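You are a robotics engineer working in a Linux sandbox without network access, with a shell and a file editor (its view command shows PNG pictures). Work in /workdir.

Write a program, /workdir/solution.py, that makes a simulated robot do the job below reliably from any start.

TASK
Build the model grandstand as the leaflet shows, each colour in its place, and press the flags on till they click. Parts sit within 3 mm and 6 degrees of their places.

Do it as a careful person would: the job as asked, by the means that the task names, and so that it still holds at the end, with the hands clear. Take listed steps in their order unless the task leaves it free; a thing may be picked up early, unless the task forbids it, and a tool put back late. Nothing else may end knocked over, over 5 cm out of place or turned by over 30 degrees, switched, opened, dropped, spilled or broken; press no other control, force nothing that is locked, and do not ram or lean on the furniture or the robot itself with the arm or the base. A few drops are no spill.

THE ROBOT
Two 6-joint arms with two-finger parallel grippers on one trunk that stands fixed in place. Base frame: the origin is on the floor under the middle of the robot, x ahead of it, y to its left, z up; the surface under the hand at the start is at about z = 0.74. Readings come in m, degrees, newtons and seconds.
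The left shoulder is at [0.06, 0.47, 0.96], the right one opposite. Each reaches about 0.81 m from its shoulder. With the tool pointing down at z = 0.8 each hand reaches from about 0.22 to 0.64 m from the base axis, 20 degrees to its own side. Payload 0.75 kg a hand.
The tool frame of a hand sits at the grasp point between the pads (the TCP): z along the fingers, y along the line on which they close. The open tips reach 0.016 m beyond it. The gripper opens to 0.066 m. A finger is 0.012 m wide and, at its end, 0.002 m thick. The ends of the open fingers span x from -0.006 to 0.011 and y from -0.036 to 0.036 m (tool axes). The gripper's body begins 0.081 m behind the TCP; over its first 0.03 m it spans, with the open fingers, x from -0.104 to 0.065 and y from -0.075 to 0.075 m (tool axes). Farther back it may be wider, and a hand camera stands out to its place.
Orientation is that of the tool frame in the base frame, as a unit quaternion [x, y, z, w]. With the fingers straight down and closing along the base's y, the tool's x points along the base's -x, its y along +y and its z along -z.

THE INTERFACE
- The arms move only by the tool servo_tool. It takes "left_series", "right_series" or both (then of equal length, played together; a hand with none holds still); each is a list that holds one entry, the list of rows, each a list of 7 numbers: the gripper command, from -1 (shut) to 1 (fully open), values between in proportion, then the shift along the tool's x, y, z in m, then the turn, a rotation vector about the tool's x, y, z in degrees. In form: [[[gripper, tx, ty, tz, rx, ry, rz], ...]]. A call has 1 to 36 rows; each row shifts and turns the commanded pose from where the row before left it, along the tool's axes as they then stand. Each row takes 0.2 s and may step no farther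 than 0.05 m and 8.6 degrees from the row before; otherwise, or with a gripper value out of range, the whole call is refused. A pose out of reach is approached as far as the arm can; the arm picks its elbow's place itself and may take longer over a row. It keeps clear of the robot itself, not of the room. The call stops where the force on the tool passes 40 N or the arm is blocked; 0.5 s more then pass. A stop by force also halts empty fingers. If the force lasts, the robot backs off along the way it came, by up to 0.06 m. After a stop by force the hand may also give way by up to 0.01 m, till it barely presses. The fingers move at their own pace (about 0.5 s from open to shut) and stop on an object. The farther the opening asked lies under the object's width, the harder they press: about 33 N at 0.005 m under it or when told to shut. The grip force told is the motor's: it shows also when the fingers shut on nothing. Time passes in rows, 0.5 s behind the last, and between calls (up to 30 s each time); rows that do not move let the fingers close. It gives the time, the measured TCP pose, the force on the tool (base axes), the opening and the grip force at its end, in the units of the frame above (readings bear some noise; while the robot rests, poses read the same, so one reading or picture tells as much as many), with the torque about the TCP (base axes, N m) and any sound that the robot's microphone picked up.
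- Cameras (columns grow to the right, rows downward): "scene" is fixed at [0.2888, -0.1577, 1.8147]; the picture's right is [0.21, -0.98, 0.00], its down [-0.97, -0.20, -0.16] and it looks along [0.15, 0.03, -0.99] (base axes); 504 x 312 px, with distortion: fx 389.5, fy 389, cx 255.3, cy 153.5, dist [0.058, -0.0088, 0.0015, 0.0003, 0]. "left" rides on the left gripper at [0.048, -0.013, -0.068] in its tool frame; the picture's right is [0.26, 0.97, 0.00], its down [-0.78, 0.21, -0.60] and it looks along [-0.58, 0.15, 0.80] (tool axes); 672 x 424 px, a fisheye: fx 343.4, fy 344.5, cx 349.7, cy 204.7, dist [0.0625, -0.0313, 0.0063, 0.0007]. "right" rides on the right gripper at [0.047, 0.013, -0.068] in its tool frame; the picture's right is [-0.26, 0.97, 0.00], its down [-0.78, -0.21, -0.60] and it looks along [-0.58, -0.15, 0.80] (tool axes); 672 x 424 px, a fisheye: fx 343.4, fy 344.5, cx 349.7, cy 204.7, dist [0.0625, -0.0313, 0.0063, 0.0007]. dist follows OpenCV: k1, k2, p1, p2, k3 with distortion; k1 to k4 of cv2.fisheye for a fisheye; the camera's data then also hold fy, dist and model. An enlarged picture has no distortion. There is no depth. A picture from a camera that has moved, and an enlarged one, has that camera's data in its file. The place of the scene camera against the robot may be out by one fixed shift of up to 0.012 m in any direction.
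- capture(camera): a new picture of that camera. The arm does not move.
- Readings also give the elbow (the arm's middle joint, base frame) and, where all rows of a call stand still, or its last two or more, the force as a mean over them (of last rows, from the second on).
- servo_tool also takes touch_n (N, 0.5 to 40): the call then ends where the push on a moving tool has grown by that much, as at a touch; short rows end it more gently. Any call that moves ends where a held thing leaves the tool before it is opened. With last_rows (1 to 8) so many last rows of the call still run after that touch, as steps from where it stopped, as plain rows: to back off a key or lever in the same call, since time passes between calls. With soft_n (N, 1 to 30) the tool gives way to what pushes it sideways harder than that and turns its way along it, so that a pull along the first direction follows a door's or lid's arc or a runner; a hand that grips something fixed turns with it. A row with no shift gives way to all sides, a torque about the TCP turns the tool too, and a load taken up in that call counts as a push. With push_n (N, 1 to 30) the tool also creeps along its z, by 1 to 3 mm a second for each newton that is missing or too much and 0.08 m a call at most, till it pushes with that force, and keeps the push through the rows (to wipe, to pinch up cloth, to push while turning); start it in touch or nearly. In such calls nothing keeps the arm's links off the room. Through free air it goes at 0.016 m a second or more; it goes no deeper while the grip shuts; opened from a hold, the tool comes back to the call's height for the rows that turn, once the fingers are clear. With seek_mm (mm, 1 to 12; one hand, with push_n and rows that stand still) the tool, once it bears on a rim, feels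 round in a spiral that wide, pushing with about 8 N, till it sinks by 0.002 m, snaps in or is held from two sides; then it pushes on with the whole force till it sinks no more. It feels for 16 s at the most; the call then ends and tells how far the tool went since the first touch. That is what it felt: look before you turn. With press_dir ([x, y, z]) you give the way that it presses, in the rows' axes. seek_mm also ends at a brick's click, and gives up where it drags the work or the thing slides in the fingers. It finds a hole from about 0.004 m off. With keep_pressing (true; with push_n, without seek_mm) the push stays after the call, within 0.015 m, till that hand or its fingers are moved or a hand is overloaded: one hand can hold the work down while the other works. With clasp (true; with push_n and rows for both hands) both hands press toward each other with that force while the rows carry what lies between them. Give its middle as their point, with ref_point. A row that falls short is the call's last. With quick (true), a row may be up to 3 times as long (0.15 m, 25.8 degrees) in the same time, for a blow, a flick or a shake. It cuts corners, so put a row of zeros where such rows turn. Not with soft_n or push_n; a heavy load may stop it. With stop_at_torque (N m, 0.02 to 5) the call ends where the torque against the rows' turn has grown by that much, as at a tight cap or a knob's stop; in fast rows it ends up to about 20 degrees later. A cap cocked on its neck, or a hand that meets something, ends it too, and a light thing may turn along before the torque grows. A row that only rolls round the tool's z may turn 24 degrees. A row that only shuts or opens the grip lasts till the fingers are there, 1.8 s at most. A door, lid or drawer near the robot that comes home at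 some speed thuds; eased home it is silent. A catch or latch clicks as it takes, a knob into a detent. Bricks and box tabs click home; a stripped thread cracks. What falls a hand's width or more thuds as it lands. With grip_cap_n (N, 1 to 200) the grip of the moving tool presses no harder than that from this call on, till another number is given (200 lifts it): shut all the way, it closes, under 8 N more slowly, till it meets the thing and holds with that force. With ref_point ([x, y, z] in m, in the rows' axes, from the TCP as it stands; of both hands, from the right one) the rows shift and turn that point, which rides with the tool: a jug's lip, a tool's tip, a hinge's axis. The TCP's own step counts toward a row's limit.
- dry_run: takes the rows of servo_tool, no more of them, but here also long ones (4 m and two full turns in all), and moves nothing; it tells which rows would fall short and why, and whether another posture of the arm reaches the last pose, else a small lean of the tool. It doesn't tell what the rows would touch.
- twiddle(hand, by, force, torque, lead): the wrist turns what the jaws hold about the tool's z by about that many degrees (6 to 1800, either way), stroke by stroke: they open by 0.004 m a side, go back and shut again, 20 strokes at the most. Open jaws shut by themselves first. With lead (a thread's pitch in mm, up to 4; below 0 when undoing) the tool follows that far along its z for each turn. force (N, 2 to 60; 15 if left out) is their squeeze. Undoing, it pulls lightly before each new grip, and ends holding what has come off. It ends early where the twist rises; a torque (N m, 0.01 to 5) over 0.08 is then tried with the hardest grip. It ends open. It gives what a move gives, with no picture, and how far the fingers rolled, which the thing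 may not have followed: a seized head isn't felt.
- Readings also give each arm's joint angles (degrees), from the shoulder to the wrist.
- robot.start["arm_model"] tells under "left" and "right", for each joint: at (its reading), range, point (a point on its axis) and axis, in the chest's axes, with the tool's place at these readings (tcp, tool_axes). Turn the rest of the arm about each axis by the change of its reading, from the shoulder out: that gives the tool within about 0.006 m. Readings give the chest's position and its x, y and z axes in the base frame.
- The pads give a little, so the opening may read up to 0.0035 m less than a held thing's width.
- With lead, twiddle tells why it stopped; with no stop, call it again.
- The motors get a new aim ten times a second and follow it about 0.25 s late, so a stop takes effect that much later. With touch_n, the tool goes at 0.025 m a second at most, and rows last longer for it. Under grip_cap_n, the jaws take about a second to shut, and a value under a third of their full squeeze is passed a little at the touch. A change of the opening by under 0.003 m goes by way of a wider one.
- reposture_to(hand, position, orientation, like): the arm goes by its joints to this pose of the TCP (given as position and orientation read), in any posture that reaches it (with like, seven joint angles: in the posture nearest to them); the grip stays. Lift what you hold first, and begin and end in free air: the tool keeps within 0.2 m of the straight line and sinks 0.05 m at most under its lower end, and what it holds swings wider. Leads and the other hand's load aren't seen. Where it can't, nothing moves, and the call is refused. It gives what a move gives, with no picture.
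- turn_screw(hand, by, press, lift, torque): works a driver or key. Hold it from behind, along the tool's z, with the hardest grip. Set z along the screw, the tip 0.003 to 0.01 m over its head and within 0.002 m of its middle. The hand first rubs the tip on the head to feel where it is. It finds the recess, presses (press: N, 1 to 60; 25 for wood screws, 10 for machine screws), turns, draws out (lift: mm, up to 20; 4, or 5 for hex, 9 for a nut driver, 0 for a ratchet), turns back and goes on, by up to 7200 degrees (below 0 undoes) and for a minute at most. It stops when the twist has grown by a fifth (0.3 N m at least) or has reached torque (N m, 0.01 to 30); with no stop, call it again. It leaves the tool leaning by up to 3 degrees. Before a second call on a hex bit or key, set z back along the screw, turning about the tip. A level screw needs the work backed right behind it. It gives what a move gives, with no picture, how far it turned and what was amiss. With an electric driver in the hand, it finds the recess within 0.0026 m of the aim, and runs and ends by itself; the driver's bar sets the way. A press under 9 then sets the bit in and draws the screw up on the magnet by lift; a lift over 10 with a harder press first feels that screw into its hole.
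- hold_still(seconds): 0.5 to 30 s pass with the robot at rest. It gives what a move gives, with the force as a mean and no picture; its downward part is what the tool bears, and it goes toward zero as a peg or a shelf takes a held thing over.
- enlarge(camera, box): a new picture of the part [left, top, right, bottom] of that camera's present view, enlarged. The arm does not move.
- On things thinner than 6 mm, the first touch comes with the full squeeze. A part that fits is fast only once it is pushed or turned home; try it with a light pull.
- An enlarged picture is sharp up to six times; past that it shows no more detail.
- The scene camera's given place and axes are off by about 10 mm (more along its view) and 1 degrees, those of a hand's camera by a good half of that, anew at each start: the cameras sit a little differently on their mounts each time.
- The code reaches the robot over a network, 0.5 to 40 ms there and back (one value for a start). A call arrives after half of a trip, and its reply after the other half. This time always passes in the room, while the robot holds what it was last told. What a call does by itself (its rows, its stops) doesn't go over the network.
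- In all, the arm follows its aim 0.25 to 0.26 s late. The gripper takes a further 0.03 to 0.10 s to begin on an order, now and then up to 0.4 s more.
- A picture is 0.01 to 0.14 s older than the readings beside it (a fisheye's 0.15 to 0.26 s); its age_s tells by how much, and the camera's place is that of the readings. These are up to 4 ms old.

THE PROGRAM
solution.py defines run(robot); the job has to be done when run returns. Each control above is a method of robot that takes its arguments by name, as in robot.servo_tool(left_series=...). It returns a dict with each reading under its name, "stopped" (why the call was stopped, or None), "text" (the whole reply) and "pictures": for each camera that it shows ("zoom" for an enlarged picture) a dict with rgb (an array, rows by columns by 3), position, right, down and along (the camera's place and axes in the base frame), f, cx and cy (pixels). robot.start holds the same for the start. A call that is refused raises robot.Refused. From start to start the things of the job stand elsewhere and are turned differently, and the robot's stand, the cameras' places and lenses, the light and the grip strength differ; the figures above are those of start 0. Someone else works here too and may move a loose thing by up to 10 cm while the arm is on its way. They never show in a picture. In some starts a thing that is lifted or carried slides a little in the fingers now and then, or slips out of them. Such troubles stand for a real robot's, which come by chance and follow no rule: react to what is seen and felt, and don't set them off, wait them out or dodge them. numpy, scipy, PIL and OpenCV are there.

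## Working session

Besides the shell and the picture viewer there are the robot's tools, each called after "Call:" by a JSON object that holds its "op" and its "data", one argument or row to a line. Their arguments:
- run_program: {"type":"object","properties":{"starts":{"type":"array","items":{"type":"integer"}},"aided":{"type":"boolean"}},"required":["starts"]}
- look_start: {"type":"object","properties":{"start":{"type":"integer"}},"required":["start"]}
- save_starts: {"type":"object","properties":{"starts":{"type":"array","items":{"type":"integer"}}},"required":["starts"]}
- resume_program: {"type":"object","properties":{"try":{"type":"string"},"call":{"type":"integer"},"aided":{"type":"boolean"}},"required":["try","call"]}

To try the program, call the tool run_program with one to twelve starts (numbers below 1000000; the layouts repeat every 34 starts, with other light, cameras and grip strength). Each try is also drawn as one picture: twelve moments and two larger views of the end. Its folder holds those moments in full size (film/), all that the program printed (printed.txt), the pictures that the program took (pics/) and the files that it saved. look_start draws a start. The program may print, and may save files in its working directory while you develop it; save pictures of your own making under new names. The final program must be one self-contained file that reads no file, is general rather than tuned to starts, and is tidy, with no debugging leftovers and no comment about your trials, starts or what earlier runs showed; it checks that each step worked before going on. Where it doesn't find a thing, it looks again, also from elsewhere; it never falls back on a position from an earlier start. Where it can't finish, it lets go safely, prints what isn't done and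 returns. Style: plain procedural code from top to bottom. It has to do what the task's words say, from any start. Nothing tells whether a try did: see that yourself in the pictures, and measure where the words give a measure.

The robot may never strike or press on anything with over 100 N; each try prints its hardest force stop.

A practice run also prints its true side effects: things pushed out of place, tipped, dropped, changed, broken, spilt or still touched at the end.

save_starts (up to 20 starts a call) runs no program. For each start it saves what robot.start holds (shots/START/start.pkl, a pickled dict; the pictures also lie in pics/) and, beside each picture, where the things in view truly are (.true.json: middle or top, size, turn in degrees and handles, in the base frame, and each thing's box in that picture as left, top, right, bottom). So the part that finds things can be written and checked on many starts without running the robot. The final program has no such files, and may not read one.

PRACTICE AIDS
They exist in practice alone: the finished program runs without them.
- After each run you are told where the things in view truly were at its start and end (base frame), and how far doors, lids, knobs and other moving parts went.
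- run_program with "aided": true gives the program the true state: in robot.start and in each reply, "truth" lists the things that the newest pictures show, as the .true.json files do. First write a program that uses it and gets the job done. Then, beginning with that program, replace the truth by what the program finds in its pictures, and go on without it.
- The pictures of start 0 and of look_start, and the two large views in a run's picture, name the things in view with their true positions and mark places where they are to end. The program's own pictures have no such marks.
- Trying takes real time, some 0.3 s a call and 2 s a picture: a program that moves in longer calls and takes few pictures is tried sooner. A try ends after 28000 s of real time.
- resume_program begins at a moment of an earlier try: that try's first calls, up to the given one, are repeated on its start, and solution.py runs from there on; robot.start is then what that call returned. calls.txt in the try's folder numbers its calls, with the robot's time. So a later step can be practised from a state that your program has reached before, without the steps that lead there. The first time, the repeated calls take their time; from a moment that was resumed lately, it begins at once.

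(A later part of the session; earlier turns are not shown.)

```bash
cd /workdir; cat src/d_parts.py
```

```text
# ---------------------------------------------------------------- the gripper (mm, tool axes)

PAD = np.array([3.2, 0, 12]) * MM
GAP = 4 * MM
OPEN = 66 * MM


@functools.cache
def gripper():
    """The shut gripper in pieces: each with its solid, the side to which it opens and the step of its skin."""
    pieces = []
    for side in (-1, 1):
        sections = [(z, xs, side * np.array(ys)) for z, xs, ys in (
            (16, (-1.7, 8.2), (0, 1.8)), (-2, (-8.2, 11.9), (1.7, 9.7)),
            (-38, (-21, 19), (5.2, 25.5)), (-75, (-27, 19.5), (8, 28.5)))]
        pieces += [(loft(*sections[k:k + 2]), side, step) for k, step in enumerate((4, 9, 14))]
        pieces.append((solid([(20 + 8.8 * np.cos(a), side * y, -50 + 8.8 * np.sin(a))
                              for a in np.arange(6) * np.pi / 3 for y in (6, 26)]), side, 14))
    body = (box((-34, 27), (-77, 77), (-100, -73)), box((27, 62), (-28, 28), (-115, -70)),
            box((-105, -34), (-30, 30), (-145, -81)), box((-38, 38), (-42, 42), (-240, -100)))
    return pieces + [(piece, 0, step) for piece, step in zip(body, (22, 22, 24, 34))]


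@functools.cache
def gripper_skin():
    """For each piece of the shut gripper: points on it, the side to which it opens and the room that it needs."""
    return [(skin_of(piece, step * MM), side, (0.4 * step - 1.2) * MM) for piece, side, step in gripper()]


def finger_tips(width):
    """The outline of the finger tips, by which a camera finds its place on the hand."""
    half = width / 2 / MM
    model = make_model([loft((16, (-1.7, 8.2), side * (half + np.array([0, 1.8]))),
                             (-20, (-14.5, 15.4), side * (half + np.array([3.5, 17.6])))) for side in (-1, 1)])
    keep = model["at"][:, 2] > -16 * MM
    model = {key: value if key == "solids" else value[keep] for key, value in model.items()}
    return dict(model, crease=np.zeros(keep.sum(), bool), black=True)


# ---------------------------------------------------------------- the kit (mm; x to the back, y to the left)

MAT, TABLE = -17.7, -23.7
SLOTS = (-80, 0, 80)
CORNERS = ((53, 113), (-53, 113), (53, -113), (-53, -113))
FRAME_STANDS = ((75, -180), (75, -232), (75, -284))
POST_STANDS = ((45, -345), (100, -345), (45, -397), (100, -397))
WALL_STAND = (-20, -290)
BOARD_STANDS = ((-82, -355), (-82, -220))
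FRAME_SINK, WALL_SINK, BOARD_SINK, POST_SINK = 8, 14, 8, 14


def kit_shape():
    """The mat with the base plate and the stands of the parts; the origin is the middle of the plate's top."""
    stands = [(at, 45.3, 9.4, 7.4) for at in FRAME_STANDS] + [(at, 11.3, 11.3, 13.5) for at in POST_STANDS]
    stands += [(WALL_STAND, 8.3, 103.5, 19.5)] + [(at, 8.4, 52.4, 7.4) for at in BOARD_STANDS]
    solids = [box((-66, 66), (-126, 126), (MAT, 0)), box((-193, 133), (-428, 428), (TABLE, MAT - 0.15))]
    solids += [column(*at, [(z, half_x, half_y) for z in (MAT, MAT + height)]) for at, half_x, half_y, height in stands]
    marks = [edge for y in SLOTS for edge in rim(0, y, 0, 39.2, 3.2)] + rim(53, 0, 0, 2.2, 97.2)
    marks += [edge for y in (-51, 51) for edge in rim(-53, y, 0, 2.2, 46.2)]
    marks += [edge for x, y in CORNERS for edge in rim(x, y, 0, 5.2, 5.2)]
    pegs = [column(-145, y, [(MAT, 4, 4), (MAT + 9, 4, 4)]) for y in (-324, -384)]
    return dict(make_model(solids, marks), bulk=solids + pegs)


def room_solids():
    """The table and the wall at its right end, around the kit's origin."""
    return [box((-225, 480), (-600, 600), (TABLE - 40, TABLE)), box((-900, 900), (-800, -603), (-100, 900))]


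def leaflet_shape():
    """The sheet, with x up its face, and the dark picture in its corner; its bulk takes in its stand."""
    return dict(make_model([box((0, 297), (-210, 210), (-3, 0))], 3 * rim(45, -125.5, 0, 34, 66.5)),
                bulk=[box((-10, 305), (-218, 218), (-130, 8))])


def rests_of(solids, middle):
    """The poses in which a body can lie on the plane z = 0, with its middle over the origin."""
    weight = np.average([s["middle"] for s in solids], 0, [ConvexHull(s["corners"]).volume for s in solids])
    hull, rests = ConvexHull(np.concatenate([s["corners"] for s in solids])), []
    heights = -hull.equations @ np.r_[weight, 1]
    for k in np.argsort(heights):
        down = hull.equations[k, :3]
        stable = (hull.equations @ np.r_[weight + heights[k] * down, 1]).max() < 0.02 * MM
        if stable and heights[k] < 3 * heights.min() + 3 * MM and all(down @ T[2, :3] > -0.9 for T in rests):
            R = Rotation.align_vectors([-UP], [down])[0].as_matrix()
            rests.append(poses(R, np.r_[-(R @ middle)[:2], -hull.equations[k, 3]]))
    return rests


def part_shape(solids, marks, bulk, pinches, hold, sink, turns=(0,), stands=False):
    """A part: its edges; its bulk, as solids with their paints; its pinches, as (xs, ys, zs, axis that the
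    fingers close along, turn about z, cost); the best place to hold it with the distances that matter; how deep
    it sinks into its place; the turns about z that leave it the same; and whether it stands by itself."""
    shape = dict(make_model(solids, marks), bulk=[s for s, _ in bulk], paints=[paint for _, paint in bulk],
                 pinches=pinches, hold=np.array(hold) * MM, sink=sink * MM, turns=turns, stands=stands)
    corners = np.concatenate([s["corners"] for s in shape["bulk"]])
    middle = (corners.min(0) + corners.max(0)) / 2
    radius = np.linalg.norm(corners - middle, axis=1).max()
    skin = np.concatenate([skin_of(s, 3 * MM + radius / 12) for s in shape["bulk"]])
    return dict(shape, corners=corners, middle=middle, radius=radius, skin=skin, rests=rests_of(shape["bulk"], middle),
                feet=corners[corners[:, 2] < 0.1 * MM])


def panel_shape(half_length, height, sink):
    faces = (-2, 2), (-half_length, half_length)
    panel = column(0, 0, [(0, 1, half_length - 1), (1.7, 2, half_length), (height, 2, half_length)])
    pinches = [(*faces, (sink + 2, height), 0, 0, 0)] + [(*faces, (0, height), 2, 0, 0)] * (height < 55)
    return part_shape([panel], [], [(box(*faces, (0, height)), "own")], pinches, ((0, 0, height - 12), (50, 40, 25)), sink)


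def frame_shape():
    steps = ((-39, 28), (-13, 45), (13, 62))
    solids = [column(0, 0, [(0, 37.8, 1.8), (1.7, 39, 3), (28, 39, 3)]),
              box((-13, 39), (-3, 3), (28, 45)), box((13, 39), (-3, 3), (45, 62))]
    solids += [column(x + 13, 0, [(z, 4, 3), (z + 4.6, 4, 3), (z + 7, 2.4, 1.4)]) for x, z in steps]
    bulk = [(box((x, x + 26), (-3, 3), (0, z)), "own") for x, z in steps]
    bulk += [(box((x + 9, x + 17), (-3, 3), (z, z + 7)), "own") for x, z in steps]
    pinches = [((x, 39), (-3, 3), (10, z), 1, 0, 0) for x, z in steps]
    pinches += [((x, x + 26), (-3, 3), (0, z + 7), 2, 0, 2) for x, z in steps[:2]] + [((-13, 39), (-3, 3), (28, 45), 0, 0, 2)]
    return part_shape(solids, [], bulk, pinches, ((0, 0, 28), (25, 25, 25)), FRAME_SINK)


def row_shape(peg):
    plank = (-12, 12), (-100, 100), (0, 8.8)
    solids = [box(*plank), column(0, peg, [(8.8, 2.5, 2.5), (14.1, 2.5, 2.5), (15.8, 1.3, 1.3)])]
    solids += [column(10.6, y, [(8.8, 1.2, 8.7), (18.2, 1.2, 8.7), (19, 0.5, 8)]) for y in range(-90, 100, 20)]
    marks = [edge for y in SLOTS for edge in rim(0, y, 8.8, 4.45, 3.45)]
    bulk = [(box(*plank), "own"), (box((9.4, 12), (-99, 99), (8.8, 19)), "own"),
            (box((-2.5, 2.5), (peg - 2.5, peg + 2.5), (8.8, 16)), "own")]
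    return part_shape(solids, marks, bulk, [((-12, 12), (-72, 72), (0, 8.8), 0, 0, 0)], ((0, 0, 6), (50, 35, 10)), 7, stands=True)


def figure_shape():
    hips, torso = ((-6, 6), (-7, 7), (0, 8.8)), ((-4.5, 5.5), (-7.5, 7.5), (8.7, 21.8))
    head = [(25.2 + 4.2 * np.sin(a), 4.2 * np.cos(a)) for a in np.radians((-60, -20, 15, 50, 80))]
    solids = [pebble(*hips, 1.3), pebble(*torso, 2.4), lathe(0, 0, head, 12), box((-6.6, -2), (-2.9, 2.9), (26.1, 26.8))]
    for side in (-1, 1):
        solids.append(pebble((-12, -4), (0.6 * side, 6.5 * side), (0.3, 6.3), 1.8))
        solids.append(rounded([(0, 6.4 * side, 18.7), (-7, 5 * side, 8.3)], 1.9))
    bulk = [(box(*hips), "navy"), (box((-12, -6), (-6.5, 6.5), (0, 6.3)), "navy"), (box(*torso), "own"),
            (lathe(0, 0, [(21.8, 3), (25, 4), (28.5, 2.5)], 6), "own")]
    pinches = [(*torso, 1, 0, 0), (*torso, 0, 0, 0.5), (*hips, 1, 0, 0.5)]
    return part_shape(solids, [], bulk, pinches, ((0.5, 0, 14), (8, 8, 8)), 7, stands=True)


def post_shape():
    solids = [column(0, 0, [(0, 3.8, 3.8), (1.8, 5, 5), (112, 5, 5)]),
              column(0, 0, [(112, 3, 3), (116.5, 3, 3), (121, 1.15, 1.15)])]
    shaft = (-5, 5), (-5, 5), (30, 112)
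    bulk = [(box((-5, 5), (-5, 5), (0, 112)), "own"), (box((-3, 3), (-3, 3), (112, 121)), "own")]
    pinches = [(*shaft, 0, 0, 0), (*shaft, 1, 0, 0)]
    return part_shape(solids, [], bulk, pinches, ((0, 0, 85), (5, 5, 60)), POST_SINK, (0, 90, 180, 270))


def roof_shape():
    plate, sign = box((-63, 63), (-124, 124), (0, 4)), ((-8, 8), (-48, 48), (4, 26))
    pins = [lathe(0, y, [(4, 2.5), (11.3, 2.5), (13.1, 1.3)], 12) for y in (-81, 81)]
    marks = [edge for x, y in CORNERS for edge in rim(x, y, 4, 3.5, 3.5)]
    bulk = [(plate, "own"), (box(*sign), "white")] + [(column(0, y, [(4, 2.5, 2.5), (13, 2.5, 2.5)]), "own") for y in (-81, 81)]
    return part_shape([plate, box(*sign)] + pins, marks, bulk, [(*sign, 0, 0, 0)], ((0, 0, 12), (20, 20, 15)), 9, (0, 180), True)


def flag_shape():
    cloth = box((-0.6, 0.6), (-25.6, -1.6), (37, 53))
    solids = [lathe(0, 0, [(0, 6.5), (12.9, 6.5)], 16), lathe(0, 0, [(12.9, 1.65), (54, 1.65)], 8), cloth]
    bulk = [(lathe(0, 0, [(0, 6.5), (13, 6.5)], 12), "own"), (box((-1.5, 1.5), (-1.5, 1.5), (13, 54)), "own"), (cloth, "own")]
    pinches = [((-6.5, 6.5), (-3.5, 3.5), (0, 13), 0, turn, 0) for turn in range(0, 180, 15)]
    return part_shape(solids, [], bulk, pinches, ((0, 0, 7), (4, 4, 6)), 9, stands=True)
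```

```bash
cd /workdir; cat src/e_world.py
```

```text
# ---------------------------------------------------------------- what is believed about the world
# Every thing has a pose in its parent's frame. One Kalman filter holds the errors of all these poses and of the arms.

WOBBLE = spread(1.8, 0.45)
SNUG = spread(0.2, 0.5)


def add_thing(world, parent, local, cov, **fields):
    first = len(world["cov"])
    world["cov"] = block_diag(world["cov"], cov)
    thing = dict(parent=parent, local=local, slot=slice(first, first + len(cov)), gain=np.eye(6), **fields)
    world["things"].append(thing)
    return thing


def place(thing):
    return thing["local"] if thing["parent"] is None else place(thing["parent"]) @ thing["local"]


def levers(world, thing):
    """The twist of a thing, in the robot's frame, per unit of each error."""
    H = np.zeros((6, len(world["cov"])))
    while thing is not None:
        H[:, thing["slot"]] = adjoint(place(thing)) @ thing["gain"]
        thing = thing["parent"]
    return H


def relative(world, thing, other):
    """The twist of a thing against another, in its own frame, per unit of each error."""
    return adjoint(inv(place(thing))) @ (levers(world, thing) - levers(world, other))


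def loosen(world, thing, cov):
    world["cov"][thing["slot"], thing["slot"]] += cov


def assume(world, thing, parent, local, cov):
    """Gives a thing a new pose and forgets the old one."""
    thing.update(parent=parent, local=local)
    world["cov"][thing["slot"]] = world["cov"][:, thing["slot"]] = 0
    loosen(world, thing, cov)


def attach(world, thing, parent):
    """From now on the thing moves with another parent."""
    F = np.eye(len(world["cov"]))
    F[thing["slot"]] = relative(world, thing, parent)
    world["cov"] = F @ world["cov"] @ F.T
    thing.update(local=inv(place(parent)) @ place(thing), parent=parent)


def spread_about(frame, shift_mm, turn_deg):
    """The covariance of a thing's twist, from standard deviations in a frame that has a pose in the thing's."""
    return adjoint(frame) @ spread(shift_mm, turn_deg) @ adjoint(frame).T


def locate(arm):
    """Sets the arm's pose, and how it depends on the arm's errors, from the joint readings."""
    arm["local"] = true_tool(arm, arm["errors"])
    steps = [inv(arm["local"]) @ true_tool(arm, arm["errors"] + step) for step in np.eye(13) * 1e-5]
    arm["gain"] = np.array([twist_of(step) for step in steps]).T / 1e-5


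def note(world, arm, reply):
    """Takes in a reply. What the arm's errors don't explain about the hand's pose fades as it moves on."""
    before, hand = arm["local"], arm["hand"]
    arm["reading"] = tool_reading(reply, arm["name"])
    arm["joints"], arm["width"] = joints_for(arm, arm["reading"])[0], reply[arm["name"] + "_width"]
    locate(arm)
    step = inv(before) @ arm["local"]
    kept = np.exp(-norm(step[:3, 3]) / 0.25 - norm(turn_of(step)) / 60 - 0.002)
    hand["local"] = from_twist(kept * twist_of(hand["local"]))
    world["cov"][hand["slot"]] *= kept
    world["cov"][:, hand["slot"]] *= kept
    loosen(world, hand, (1 - kept ** 2) * WOBBLE)


def add_arm(world, start, name):
    cov = np.diag(np.r_[[0.005] * 3, 1.0, 1.5, 1.5, 2.5, 2.5, 4, [0.7] * 4] ** 2)
    arm = add_thing(world, None, tool_reading(start, name), cov, errors=np.zeros(13), trim=np.zeros(6), grip=1.0,
                    held=None, **arm_build(start, name))
    arm["mount"] = inv(tool_reading(start, name)) @ camera_reading(start["pictures"][name])
    arm["hand"] = add_thing(world, arm, np.eye(4), WOBBLE)
    arm["camera"] = add_thing(world, arm["hand"], arm["mount"], spread((4, 4, 8), 0.6), white=np.array([0.04, -0.09, 5.1]))
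    note(world, arm, start)
    arm["command"] = forward(arm, arm["joints"] + droop(arm, arm["joints"]))[0]
    return arm


def add_parts(world):
    """The parts in the leaflet's order, each with its place, and with its stand where it has one."""
    kit, parts = world["kit"], []

    def add(name, shape, paint, support, goal, stand=None):
        local = pose(np.r_[stand or (0, 0), MAT] * MM)
        parts.append(add_thing(world, kit, local, spread((0.3, 0.3, 0.3), 1.0), name=name, shape=shape, paint=paint,
                               support=support, goal=pose(np.array(goal) * MM), known=bool(stand), built=False))
        return parts[-1]

    frame, figure, post, flag = frame_shape(), figure_shape(), post_shape(), flag_shape()
    for y, stand, name in zip(SLOTS[::-1], FRAME_STANDS, ("left", "middle", "right")):
        add(name + " frame", frame, "wood", kit, (0, y, -FRAME_SINK), stand)
    pegs = (-40, 40, -20)
    rows = [add(paint + " row", row_shape(pegs[k]), paint, kit, (26 * k - 26, 0, 28 + 17 * k - FRAME_SINK))
            for k, paint in enumerate(("red", "white", "blue"))]
    for row, peg, paint in zip(rows, pegs, ("yellow", "green", "orange")):
        add(paint + " figure", figure, paint, row, (0, peg, 8.8))
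    add("wall", panel_shape(97, 100, WALL_SINK), "teal", kit, (53, 0, -WALL_SINK), WALL_STAND)
    for paint, y, stand in zip(("yellow", "green"), (51, -51), BOARD_STANDS):
        add(paint + " board", panel_shape(46, 32, BOARD_SINK), paint, kit, (-53, y, -BOARD_SINK), stand)
    for corner, stand, name in zip(CORNERS, POST_STANDS, ("back left", "front left", "back right", "front right")):
        add(name + " post", post, "white", kit, (*corner, -POST_SINK), stand)
    roof = add("roof", roof_shape(), "red", kit, (0, 0, 112 - POST_SINK))
    for y, name in ((81, "left"), (-81, "right")):
        add(name + " flag", flag, "white", roof, (0, y, 4))
    return parts


def make_world(robot):
    world = dict(robot=robot, cov=np.zeros((0, 0)), things=[], room=room_solids(),
                 trunk=box((-150, 168), (-560, 560), (600, 890)), link=box((-38, 38), (-38, 38), (-30, 330)))
    world["arms"] = [add_arm(world, robot.start, name) for name in ("left", "right")]
    world["kit"] = add_thing(world, None, pose((0, 0, 0.74 - TABLE * MM)), np.zeros((6, 6)),
                             name="kit", shape=kit_shape(), known=False)
    world["parts"] = add_parts(world)
    world["leaflet"] = add_thing(world, world["kit"], pose(np.array([180, 0, TABLE + 2]) * MM, (0, -62, 0)), np.zeros((6, 6)),
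                                 name="leaflet", shape=leaflet_shape(), known=True)
    return world


def other_arm(world, arm):
    return world["arms"][arm is world["arms"][0]]


def gripper_solids(T, width, margin=0.0):
    return [placed(piece, T @ pose((0, side * width / 2, 0)), margin) for piece, side, _ in gripper()]


def arm_solids(world, arm, T, margin=0.0):
    """The gripper and the two links of an arm whose tool has the pose T."""
    _, elbow, wrist, axes = forward(arm, joints_for(arm, T)[0])
    solids = gripper_solids(T, arm["width"], margin)
    for a, b in ((arm["shoulder"], elbow), (elbow, wrist)):
        z = unit(b - a)
        solids.append(placed(world["link"], poses(np.c_[np.cross(axes[0], z), axes[0], z], a), margin))
    return solids


def obstacles(world, *without):
    """All that is known to stand around, the arms apart."""
    if not world["kit"]["known"]:
        return [world["trunk"], box((150, 900), (-700, 700), (700, 880))]
    solids = [world["trunk"]] + [placed(s, place(world["kit"])) for s in world["room"]]
    for thing in [world["kit"], world["leaflet"]] + world["parts"]:
        if thing["known"] and not any(thing is other for other in without):
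            T = place(thing)
            solids += [placed(s, T) for s in thing["shape"]["bulk"]]
    return solids


# ---------------------------------------------------------------- looking

def take_picture(world, arm, point=None, half=None):
    """A picture by the arm's camera: whole, or enlarged to about `half` on all sides of a point."""
    if point is None:
        pic = world["robot"].capture(camera=arm["name"])["pictures"][arm["name"]]
    else:
        whole, P = world["robot"].start["pictures"][arm["name"]], moved(inv(place(arm["camera"])), point)
        size = np.array(whole["rgb"].shape[1::-1])
        half = np.clip(half / norm(P) * whole["f"], 45, size[1] / 2 - 1)
        middle = np.clip(to_pixels(whole, P), half, size - half)
        frame = [int(v) for v in np.r_[middle - half, middle + half]]
        pic = world["robot"].enlarge(camera=arm["name"], box=frame)["pictures"]["zoom"]
    return dict(pic, camera=arm["camera"], turn=inv(arm["reading"] @ arm["mount"]) @ camera_reading(pic))


def view_of(world, pic, thing):
    """The picture, its camera's pose, and what may hide the thing in it."""
    floor = place(world["kit"])[2, 3] + (MAT + 2) * MM
    blockers = [s for s in obstacles(world, thing) if world["kit"]["known"] and s["corners"][:, 2].max() > floor]
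    for arm in world["arms"]:
        if pic["camera"] is arm["camera"]:
            blockers += gripper_solids(place(arm["hand"]), arm["width"], 0.7 * MM)[:8]
        else:
            blockers += arm_solids(world, arm, place(arm["hand"]), 1.5 * MM)
    return pic, place(pic["camera"]) @ pic["turn"], blockers


def match(world, thing, pic, around=None):
    """Fits the thing to the picture, within what is believed about its pose and the camera's."""
    H = relative(world, thing, pic["camera"])
    prior = H @ world["cov"] @ H.T + spread(0.04, 0.02)
    result = fit(view_of(world, pic, thing), thing["shape"], place(thing), prior, around)
    return dict(result, H=H, prior=prior, seen=inv(place(pic["camera"])) @ result["pose"])


def learn(world, thing, camera, result):
    """The Kalman update by a fit."""
    gain = world["cov"] @ result["H"].T @ np.linalg.inv(result["prior"])
    for _ in range(2):
        change = gain @ twist_of(inv(place(thing)) @ place(camera) @ result["seen"])
        for other in world["things"]:
            if "errors" in other:
                other["errors"] = other["errors"] + change[other["slot"]]
                locate(other)
            else:
                other["local"] = other["local"] @ from_twist(change[other["slot"]])
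    cov = world["cov"] - gain @ (result["prior"] - result["cov"]) @ gain.T
    world["cov"] = (cov + cov.T) / 2


def observe(world, thing, pic, doubt=None, doubted=None):
    """Measures a thing in a picture. If it fits badly, it is tried with more doubt about its pose, or about
    another thing's. Gives how well it fits, from 0 to 1, or None where too little of it shows."""
    result = match(world, thing, pic)
    if result["count"] < 30:
        return None
    if doubt is not None and (result["score"] < 0.6 or result["strain"] > 25):
        cov = world["cov"].copy()
        loosen(world, doubted or thing, doubt)
        again = match(world, thing, pic)
        if again["count"] >= 30 and again["score"] - 0.003 * again["strain"] > max(0.4, result["score"] - 0.003 * result["strain"] + 0.04):
            result = again
        else:
            world["cov"] = cov
    if result["score"] > 0.4:
        learn(world, thing, pic["camera"], result)
    return result["score"]


def observe_kit(world, pic):
    return observe(world, world["kit"], pic, spread(5, 1.2), pic["camera"]["parent"])


def observe_fingers(world, arm, pic):
    """Finds the camera's place on the hand from the outline of the open fingers."""
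    hand, camera = arm["hand"], arm["camera"]
    H = relative(world, hand, camera)
    prior = H @ world["cov"] @ H.T + spread((0.7, 0.2, 0.7), 0.2)
    result = fit((pic, place(camera) @ pic["turn"], []), finger_tips(arm["width"]), place(hand), prior)
    if result["score"] > 0.5:
        learn(world, hand, camera, dict(result, H=H, prior=prior, seen=inv(place(camera)) @ result["pose"]))
    return result["score"] > 0.5
```

```bash
cd /workdir; cat src/f_room.py src/g_move.py
```

```text
# ---------------------------------------------------------------- room to move

FAR = 0.04
SIGHT = about(0, 19.0)


def hand_clouds(Ts, width):
    """Points on the gripper at many poses, piece by piece, each with the room that it needs."""
    shift = Ts[:, None, :3, 1] * np.reshape(width, (-1, 1, 1)) / 2
    return [(swept(Ts, points) + side * shift, pad) for points, side, pad in gripper_skin()]


def arm_clouds(arm, Ts, width, load=None):
    """The same with the forearm, and with the part that the hand carries."""
    _, elbow, wrist, _ = forward(arm, joints_for(arm, Ts)[0])
    clouds = hand_clouds(Ts, width) + [(np.linspace(elbow, wrist, 7, axis=1), 0.05)]
    return clouds + ([(swept(Ts @ load["local"], load["shape"]["skin"]), 0.0)] if load else [])


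def clearance(clouds, solids):
    """For each pose, the least distance between its points and the solids."""
    least = np.full(len(clouds[0][0]), FAR)
    low, high = np.array([s["corners"].min(0) for s in solids]), np.array([s["corners"].max(0) for s in solids])
    for cloud, pad in clouds:
        gaps = np.maximum(low - cloud.max(1)[:, None], cloud.min(1)[:, None] - high).max(-1) - pad
        for k in np.flatnonzero((gaps < least[:, None]).any(0)):
            near = (gaps[:, k] < least) & (least > -5 * MM)
            least[near] = np.minimum(least[near], -depth_in(solids[k], cloud[near]).max(1) - pad)
    return least


def surroundings(world, arm, *without):
    """The obstacles and the other arm."""
    other = other_arm(world, arm)
    return obstacles(world, *without) + arm_solids(world, other, place(other["hand"]))


def aimed(position, yaw=0.0, tilt=0.0):
    """The tool pointing down, tilted away from the robot and then turned."""
    return poses(about(2, yaw) @ about(1, 180.0 - tilt), position)


def home(arm):
    return aimed((0.27, np.copysign(0.40, arm["shoulder"][1]), 1.03))


def way_through(arm, stops):
    """Tool poses in small steps of the joints through the stops, and the length of each step."""
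    q = joints_for(arm, np.array(stops))[0]
    steps = [q[:1]] + [np.linspace(a, b, int(np.abs(b - a).max() / 1.5) + 3)[1:] for a, b in zip(q, q[1:])]
    Ts = forward(arm, np.concatenate(steps))[0]
    reach = 0.07 + (2 * arm["held"]["shape"]["radius"] if arm["held"] else 0)
    shifts = np.linalg.norm(np.diff(Ts[:, :3, 3], axis=0), axis=1)
    turns = Rotation.from_matrix(np.swapaxes(Ts[:-1, :3, :3], 1, 2) @ Ts[1:, :3, :3]).magnitude()
    return Ts, np.maximum(shifts + reach * turns, 0.26 * turns)


def route(world, arm, goal):
    """The quickest way to a tool pose, at a speed that suits the room along it, as one pose for each row."""
    start, solids = place(arm["hand"]), surroundings(world, arm, arm["held"])

    def lifted(T, height, inward):
        return pose(height * (UP + inward * unit((arm["shoulder"] - T[:3, 3]) * (1, 1, 0)))) @ T

    ends = [[[]] + [[lifted(T, *lift)] for lift in ((0.04, 0), (0.09, 0), (0.09, 0.6), (0.17, 0.4))]
            + [[T @ pose((0, 0, -0.05)), lifted(T @ pose((0, 0, -0.05)), 0.06, 0.3)]] for T in (start, goal)]
    ends = [[stops for stops in options if all(joints_for(arm, T)[1] > -2 for T in stops)] for options in ends]
    ways = [way_through(arm, [start, *first, *middle, *last[::-1], goal])
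            for first in ends[0] for middle in ([], [home(arm)]) for last in ends[1]]
    best, least_rows = None, np.inf
    for Ts, lengths in sorted(ways, key=lambda way: way[1].sum()):
        if lengths.sum() / 0.03 > 0.8 * least_rows:
            break
        room = clearance(arm_clouds(arm, Ts, arm["width"], arm["held"]), solids)
        travelled = np.r_[0, np.cumsum(lengths)]
        wanted = np.minimum(room[0] + 0.15 * travelled, room[-1] + 0.15 * (travelled[-1] - travelled)) - 2 * MM
        rows = np.r_[0, np.cumsum(lengths / np.clip(0.8 * np.minimum(room[1:], room[:-1]), 0.005, 0.03))]
        if (room > np.minimum(wanted, 0.015)).all() and rows[-1] < least_rows:
            least_rows = rows[-1]
            count = int(least_rows) + 1
            at = np.interp(np.r_[1:count, count - 0.3, count] / count * least_rows, rows, np.arange(len(rows)))
            q = joints_for(arm, Ts)[0]
            best = forward(arm, np.transpose([np.interp(at, np.arange(len(q)), joint) for joint in q.T]))[0]
    return best


def viewpoints(world, arm, points, distance, slopes, solids, across=()):
    """Tool poses from which the arm's camera sees the points past its open fingers, with their costs, best first.
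    Slopes are the heights of view to choose from, the best one first; `across` holds lines of sight to differ from."""
    middle, whole, mount = points.mean(0), world["robot"].start["pictures"][arm["name"]], arm["camera"]["local"]
    far, slope, bearing, roll = np.meshgrid(distance * np.array([1, 1.25, 1.6, 2.1]), slopes, np.arange(0, 360, 15.0),
                                            np.arange(0, 360, 20.0), indexing="ij")
    R = about(2, bearing) @ about(1, 90.0 + slope) @ about(2, roll)
    cameras = poses(R @ SIGHT.T, middle - far[..., None] * R[..., 2]).reshape(-1, 4, 4)
    Ts = cameras @ inv(mount)
    q, room = joints_for(arm, Ts)
    cost = (2 * np.log(far / distance) + ((slope - slopes[0]) / 40) ** 2).ravel()
    cost += np.exp(-room / 5) + np.abs(q - arm["joints"]).max(1) / 250
    ids = np.flatnonzero(room > 2)
    eyes, which = np.unique(cameras[ids, :3, 3].round(6), axis=0, return_inverse=True)
    free = np.array([~shaded(solids, eye, points + 3 * MM * unit(eye - points)) for eye in eyes]).reshape(-1, len(points))[which]
    P = (points - cameras[ids, None, :3, 3]) @ cameras[ids, :3, :3]
    free &= in_picture(whole, to_pixels(whole, P), 10)
    free &= ~shaded(gripper_solids(inv(mount), OPEN, 2 * MM)[:8], np.zeros(3), P.reshape(-1, 3)).reshape(free.shape)
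    cost[ids] -= 3 * np.log(free.mean(1) + 0.02)
    sights = unit(middle - cameras[ids, :3, 3])
    for sight in across:
        cost[ids] += 2 * (sights @ sight) ** 6 + 0.5 * (sights @ sight) ** 2
    ids = ids[np.argsort(cost[ids])[:400]]
    room = clearance(arm_clouds(arm, Ts[ids], OPEN), solids)
    cost[ids] += 40 * (FAR - room)
    ids = ids[room > 0.02]
    ids = ids[np.argsort(cost[ids])]
    return Ts[ids], cost[ids]


# ---------------------------------------------------------------- moving

FRICTION = np.array([0.16, 0.82, 0.28, 0.14, 0.14, 0.12])
CLOSE_ENOUGH = np.array([0.03, 0.05, 0.05, 0.08, 0.08, 0.1])


def line(A, B, step):
    """Poses from A (left out) to B, at most a step apart."""
    shift, turn = B[:3, 3] - A[:3, 3], turn_of(inv(A) @ B)
    count = int(max(norm(shift), norm(turn) * 0.0057) / step) + 1
    return np.array([pose(shift * k / count) @ A @ pose(turn=turn * k / count) for k in range(1, count + 1)])


def send(world, arm, commands, still):
    """Plays the commanded poses and then some rows of rest."""
    rows = []
    for target in commands:
        for T in line(arm["command"], target, 0.047):
            step = inv(arm["command"]) @ T
            rows.append([arm["grip"], *step[:3, 3].tolist(), *turn_of(step).tolist()])
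            arm["command"] = T
    rows += [[arm["grip"], 0, 0, 0, 0, 0, 0]] * still
    for first in range(0, len(rows), 36):
        reply = world["robot"].servo_tool(**{arm["name"] + "_series": [rows[first:first + 36]]})
        for each in world["arms"]:
            note(world, each, reply)
        if reply["stopped"]:
            arm["command"] = arm["reading"]
        need(not reply["stopped"], f"the {arm['name']} arm was stopped: {reply['stopped']}")
    return reply


def drive(world, arm, Ts, still=0, free=True):
    """Moves the tool through poses, with commands that make up for the arm's weight and friction."""
    path, at, way, commands = readings_for(arm, Ts), arm["joints"], np.zeros(6), []
    for q in path:
        moves = np.abs(q - at) > CLOSE_ENOUGH
        way, at = np.where(moves, np.sign(q - at), way), np.where(moves, q, at)
        commands.append(forward(arm, q + droop(arm, q) + arm["trim"] + FRICTION * way)[0])
    reply = send(world, arm, commands, still)
    if free:
        arm["trim"] = arm["trim"] + 0.6 * np.abs(way) * np.clip(path[-1] - arm["joints"], -1.5, 1.5)
    return reply


def miss(A, B, points):
    """How far, at most, the points lie apart under two poses."""
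    return np.linalg.norm(moved(A, points) - moved(B, points), axis=1).max()


def settle(world, arm, T, points=PAD[None], within=0.5 * MM):
    """Corrects the tool's pose till the points, given in its frame, lie where the pose T puts them."""
    for _ in range(6):
        if miss(place(arm["hand"]), T, points) < within:
            break
        drive(world, arm, T[None])


def slide(world, arm, T, step=0.008, still=0, free=True):
    """Moves the tool along a straight line."""
    return drive(world, arm, line(place(arm["hand"]), T, step), still, free)


def set_fingers(world, arm, width):
    grip = float(np.clip(2 * width / OPEN - 1, -1, 1))
    if abs(grip - arm["grip"]) > 0.01:
        arm["grip"] = grip
        send(world, arm, [], 1)


def travel(world, arm, T):
    """Takes the tool to a pose along a free way; the other arm makes room if need be."""
    way, other = route(world, arm, T), other_arm(world, arm)
    if way is None and miss(place(other["hand"]), home(other), PAD[None]) > 0.03:
        aside = route(world, other, home(other))
        need(aside is not None, "the arms are in each other's way")
        drive(world, other, aside)
        way = route(world, arm, T)
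    need(way is not None, f"the {arm['name']} arm has no free way")
    drive(world, arm, way, 2)
```

```bash
cd /workdir; cat src/h_find.py
```

```text
# ---------------------------------------------------------------- finding things by their paint

PAINTS = dict(  # log(red / green) and log(blue / green) against the base plate, and the range of brightness
    mat=(-0.23, 0.17, 0.25, 0.85), table=(0.18, -0.25, 0.5, 2), white=(0, 0.01, 0.55, 2), navy=(-0.09, 0.19, 0.05, 0.38),
    red=(0.68, -0.02, 0.3, 2), blue=(-0.32, 0.46, 0.4, 2), teal=(-0.39, 0.01, 0.2, 0.8), green=(-0.5, -0.37, 0.2, 1),
    yellow=(0.18, -0.82, 0.25, 2), orange=(0.52, -0.53, 0.3, 2), wood=(0.2, -0.31, 0.3, 1))


def tints(rgb):
    """For each pixel log(red / green), log(blue / green) and the log of its brightness."""
    logs = np.log(rgb + 6)
    return np.stack([logs[..., 0] - logs[..., 1], logs[..., 2] - logs[..., 1], logs.max(-1)], -1)


def from_above(view, T, half, step):
    """The picture laid onto the plane z = 0 of the pose T, out to `half` along x and y, and where it shows."""
    pic, camera, blockers = view
    xs, ys = (np.arange(-round(h / step), round(h / step) + 1) * step for h in half)
    points = moved(T, np.stack(np.meshgrid(xs, ys, [0.0], indexing="ij"), -1)[:, :, 0])
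    uv = to_pixels(pic, moved(inv(camera), points))
    shows = in_picture(pic, uv, 2)
    shows[shows] = ~shaded(blockers, camera[:3, 3], points[shows] + 2 * MM * UP, 1.5 * MM)
    return tints(sample(smooth(pic), uv)), shows, points


def find_kit(world, arm):
    """Looks for the light base plate on the blue mat. Gives whether it was found."""
    kit, step = world["kit"], 4 * MM
    pic = take_picture(world, arm)
    if not observe_fingers(world, arm, pic):
        return False
    level = pose((0.47, 0, 0.74 - TABLE * MM))
    tint, shows, points = from_above(view_of(world, pic, kit), level, (0.4, 0.5), step)
    mat = np.clip((tint[..., 1] - tint[..., 0] - 0.1) * 6, 0, 1)
    plate = np.clip((0.33 - np.abs(tint[..., 1] - tint[..., 0] + 0.1)) * 8, 0, 1) * np.clip((tint[..., 2] - 4.4) * 4, 0, 1)
    maps = (np.dstack([plate, mat]) * shows[..., None]).astype(np.float32)
    grid, found = np.stack(np.mgrid[-48:49, -48:49], -1) * step, []
    for yaw in range(-45, 46, 5):
        beyond = (np.abs(grid @ about(2, yaw)[:2, :2]) - (0.066, 0.126)).max(-1)
        masks = np.dstack([beyond < 0, (beyond > 0) & (beyond < 0.04)])
        scores = cv2.filter2D(maps[..., 0], -1, masks[..., 0] / masks[..., 0].sum())
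        scores *= cv2.filter2D(maps[..., 1], -1, masks[..., 1] / masks[..., 1].sum())
        found.append((scores.max(), yaw, points.reshape(-1, 3)[scores.argmax()]))
    _, yaw, middle = max(found, key=lambda f: f[0])
    assume(world, kit, None, pose(middle, (0, 0, yaw)), spread((100, 100, 2), (0.05, 0.05, 10)))
    result = match(world, kit, pic, spread((8, 8, 15), (2.5, 2.5, 3)))
    kit["known"] = result["score"] > 0.55 and result["count"] > 150
    if kit["known"]:
        learn(world, kit, arm["camera"], result)
    return kit["known"]


def look(world, arm):
    """A whole picture, in which the kit shows the camera where it is, and what the plate's white is like."""
    pic = take_picture(world, arm)
    observe_kit(world, pic)
    tint, shows, _ = from_above(view_of(world, pic, None), place(world["kit"]), (0.045, 0.12), 5 * MM)
    if shows.sum() > 150:
        arm["camera"]["white"] = np.median(tint[shows], 0)
    return pic


def find_leaflet(world, arm):
    """Measures where the leaflet stands behind the mat, so that the arms keep off it."""
    leaflet, pic = world["leaflet"], look(world, arm)
    view, usual = view_of(world, pic, leaflet), leaflet["local"]
    doubt = spread_about(poses(usual[:3, :3].T, 0), (12, 12, 1), (0.1, 0.7, 4))
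    best = max((fit(view, leaflet["shape"], place(world["kit"]) @ pose((0, y, 0)) @ usual, doubt)
                for y in np.arange(-0.1, 0.11, 0.02)), key=lambda result: result["score"])
    if best["score"] > 0.5:
        leaflet["local"] = inv(place(world["kit"])) @ best["pose"]


def get_bearings(world):
    """Finds the kit, and shows it to each camera in several postures, which tells the errors of the arms."""
    for arm in world["arms"]:
        travel(world, arm, home(arm))
    for arm, y in itertools.product(world["arms"][::-1], (0.1, 0.2, 0.0)):
        if not world["kit"]["known"]:
            travel(world, arm, aimed((0.40, -y * arm["side"], 1.04), 0, -10))
            find_kit(world, arm)
    need(world["kit"]["known"], "the base plate is not to be seen")
    for arm in world["arms"][::-1]:
        side, fingers_seen = arm["side"], False
        for x, y, z, yaw, tilt in ((-0.05, 0.08, 0.24, 0, 0), (-0.03, 0.07, 0.17, 35, 15), (0, 0.08, 0.16, 90, 20),
                                   (-0.06, 0.1, 0.16, -30, 5), (-0.1, 0.05, 0.14, 20, 40)):
            T = aimed(moved(place(world["kit"]), (x, -y * side, z)), yaw * side, tilt)
            for _ in range(30):
                if joints_for(arm, T)[1] < 8:
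                    T = pose(0.01 * unit(arm["shoulder"] - T[:3, 3]) * (1, 1, 0)) @ T
            travel(world, arm, T)
            fingers_seen = fingers_seen or observe_fingers(world, arm, take_picture(world, arm))
            look(world, arm)
        need(fingers_seen, f"the {arm['name']} camera doesn't show its fingers")
        if arm["name"] == "right":
            find_leaflet(world, arm)
        travel(world, arm, home(arm))


def go_and_see(world, arm, points, distance, slopes, solids=(), across=()):
    """Takes the arm to where its camera sees the points well. Gives whether it could."""
    set_fingers(world, arm, OPEN)
    views, _ = viewpoints(world, arm, points, distance, slopes, surroundings(world, arm) + list(solids), across)
    for T in views[:40:8]:
        way = route(world, arm, T)
        if way is not None:
            drive(world, arm, way, 2)
            return True
    return False


def on_table(world, pic, part, T, half, step):
    """The same, leaving out what is known to be something else and what lies beyond the table."""
    view = view_of(world, pic, part)
    tint, shows, points = from_above(view, T, half, step)
    eye, at = moved(inv(place(world["kit"])), view[1][:3, 3]), moved(inv(place(world["kit"])), points)
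    at = eye + (at - eye) * (TABLE * MM - eye[2]) / (at[..., 2:] - eye[2])
    return tint, shows & (at[..., 0] > -0.222) & (np.abs(at[..., 1]) < 0.595), points


def paint_maps(tint, camera, paints):
    """How much each pixel looks like each of the paints rather than like any other, from -1 to 1."""
    tint, off = tint - camera["white"].astype(np.float32), {}
    for paint, (red, blue, darkest, lightest) in PAINTS.items():
        colour = np.hypot(tint[..., 0] - red, tint[..., 1] - blue) / (0.12 + 0.22 * norm((red, blue)))
        shade = np.maximum(np.log(darkest) - tint[..., 2], tint[..., 2] - np.log(lightest)).clip(0) / 0.25
        off[paint] = np.hypot(colour, shade)
    return np.dstack([np.clip(np.min([off[k] for k in off if k not in (paint, "wood", "teal")], 0).clip(0, 3) - off[paint], -1, 1)
                      for paint in paints]).astype(np.float32)


def ground(world, point):
    """The height, in the kit's frame, of the plate, the mat or the table under a point of that frame."""
    plate, mat = world["kit"]["shape"]["solids"][:2]
    return next((s["corners"][:, 2].max() for s in (plate, mat) if depth_in(s, np.r_[point[:2], s["middle"][2]]) > 0), TABLE * MM)


def silhouette(shape, T, eye, step, size):
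    """How a part at the pose T shows on the plane z = 0: masks of its own paint, its other paint and its rim."""
    label = np.zeros((2 * size + 1, 2 * size + 1), np.uint8)
    for s, paint in sorted(zip(shape["bulk"], shape["paints"]), key=lambda item: -norm(moved(T, item[0]["middle"]) - eye)):
        rays = moved(T, s["corners"]) - eye
        flat = (eye - rays * eye[2] / rays[:, 2:])[:, 1::-1] / step + size
        cv2.fillConvexPoly(label, cv2.convexHull(np.round(flat * 8).astype(np.int32)), 1 + (paint != "own"), shift=3)
    around = (cv2.dilate(label, np.ones((9, 9), np.uint8)) > 0) & (cv2.dilate(label, np.ones((3, 3), np.uint8)) == 0)
    return np.dstack([label == 1, label == 2, -2.5 * around]).astype(np.float32)


def guess_poses(world, pic, part, spot, reach):
    """The poses of a part, lying within reach of a spot in the kit's frame, that best explain the paints in
    the picture: a list of (share of the part's paint seen, pose), and a function that rates any pose so."""
    shape = part["shape"]
    floor = place(world["kit"]) @ pose(np.r_[spot[:2], ground(world, spot)])
    eye, step = moved(inv(floor), place(pic["camera"])[:3, 3]), np.clip(shape["radius"] / 22, 0.8 * MM, 3 * MM)
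    size = int(shape["radius"] * (1 + 1.5 * norm(eye[:2]) / eye[2] * (shape["radius"] < 0.07)) / step) + 6
    tint, shows, _ = on_table(world, pic, part, floor, [size * step + reach] * 2, step)
    paints = [part["paint"], next((paint for paint in shape["paints"] if paint != "own"), part["paint"])]
    maps = paint_maps(tint, pic["camera"], paints) * shows[..., None]
    maps = np.dstack([maps * np.float32([1, 0.6]), maps[..., 0].clip(0)])
    found, padded, shifts = [], [fft.next_fast_len(len(maps), True)] * 2, len(maps) - 2 * size
    spectrum = fft.rfft2(np.moveaxis(maps, -1, 0), padded)
    for rest, yaw in itertools.product(shape["rests"], np.arange(0, 360, 15 if shape["radius"] < 0.04 else 6)):
        T = poses(about(2, yaw), 0) @ rest
        masks = silhouette(shape, T, eye, step, size)
        scores = fft.irfft2((spectrum * fft.rfft2(np.moveaxis(masks, -1, 0), padded).conj()).sum(0), padded)[:shifts, :shifts]
        shift = (np.array(np.unravel_index(scores.argmax(), scores.shape)) - len(scores) // 2) * step
        found.append((scores.max() * (1 + 0.15 * (T[2, 2] > 0.9)), masks[..., :2].sum(), floor @ poses(np.eye(3), np.r_[shift, 0]) @ T))
    area, best = np.mean([f[1] for f in found]), []
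    for score, _, T in sorted(found, key=lambda f: -f[0])[:40]:
        if len(best) < 6 and all(norm(turn_of(inv(T) @ other @ pose(turn=(0, 0, turn)))) > 40 for _, other in best for turn in shape["turns"]):
            best.append((score / area, T))
    return best, lambda T: (maps * silhouette(shape, inv(floor) @ T, eye, step, len(maps) // 2)).sum() / area


def pin_down(world, pic, part, spot, reach):
    """Finds the pose of a part near a spot by its paints and its edges. Gives whether it is there."""
    shape, view, kit = part["shape"], view_of(world, pic, part), place(world["kit"])
    guesses, rate = guess_poses(world, pic, part, spot, reach)
    fits, long = [], shape["radius"] > 0.04
    for share, T in guesses:
        if share > max(0.05, guesses[0][0] - 0.3):
            level = poses((inv(T) @ kit)[:3, :3], shape["middle"])
            doubt = spread_about(level, (3, 3, 2), 7) if not long else spread_about(pose(shape["middle"]), 3, np.where(
                np.ptp(shape["corners"], axis=0) > 1.9 * shape["radius"], 10, 2.5))
            result = fit(view, shape, T, doubt)
            fits.append((result["score"] + 0.5 * rate(result["pose"]) - 0.005 * result["strain"] + 0.08 * (T[2, 2] > 0.9), result, doubt))
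    if not fits:
        return False
    merit, result, doubt = max(fits, key=lambda f: f[0])
    if merit < 0.62 or result["score"] < 0.42 or result["count"] < 60 or rate(result["pose"]) < (0.42 if long else 0.08):
        return False
    assume(world, part, world["kit"], inv(kit) @ result["pose"], doubt)
    part["known"] = True
    learn(world, part, pic["camera"], match(world, part, pic, spread(0.1, 0.1)))
    return True


def spot_parts(world, arm, parts):
    """Looks for the parts, the large ones first, in what the arm's camera shows from where it is."""
    pic, kit, step = look(world, arm), place(world["kit"]), 2 * MM
    for part in sorted(parts, key=lambda part: -part["shape"]["radius"]):
        radius = part["shape"]["radius"]
        tint, shows, points = on_table(world, pic, part, kit @ pose((0.02, 0, (MAT + 8) * MM)), (0.25, 0.59), step)
        paint = paint_maps(tint, arm["camera"], [part["paint"]])[..., 0].clip(0) * shows
        peaks = cv2.GaussianBlur(paint, (0, 0), 0.2 * radius / step) - cv2.GaussianBlur(paint, (0, 0), 0.6 * radius / step)
        for _ in range(3):
            spot = points.reshape(-1, 3)[peaks.argmax()]
            if peaks.max() < 0.08 or part["known"]:
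                break
            peaks[np.linalg.norm(points - spot, axis=-1) < radius] = 0
            share, T = guess_poses(world, pic, part, moved(inv(kit), spot), 0.7 * radius)[0][0]
            if share > (0.45 if radius > 0.04 else 0.05):
                middle = moved(T, part["shape"]["middle"])
                close = take_picture(world, arm, middle, 1.1 * radius + 15 * MM)
                pin_down(world, close, part, moved(inv(kit), middle), 12 * MM)


def survey(world, wanted):
    """Looks over the table, from ever new sides, till the wanted parts and all other loose ones are found."""
    patches = (("right", (-210, -70), (-230, 60)), ("left", (-210, 130), (140, 420)), ("right", (-210, -30), (-540, -200)),
               ("right", (0, 190), (-520, -160)), ("left", (-210, 130), (-120, 140)))
    sights = [[] for _ in patches]
    for distance in (0.36, 0.3, 0.25):
        for (name, xs, ys), before in zip(patches, sights):
            missing = [part for part in world["parts"] if not part["known"]]
            if not any(part is each for part in missing for each in wanted):
                return
            arm = world["arms"][name == "right"]
            points = moved(place(world["kit"]), np.array(list(itertools.product(np.linspace(*xs, 5), np.linspace(*ys, 7), [MAT + 15]))) * MM)
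            if go_and_see(world, arm, points, distance, (75, 88, 60, 48), [], before):
                before.append(unit(points.mean(0) - place(arm["camera"])[:3, 3]))
                spot_parts(world, arm, missing)
```

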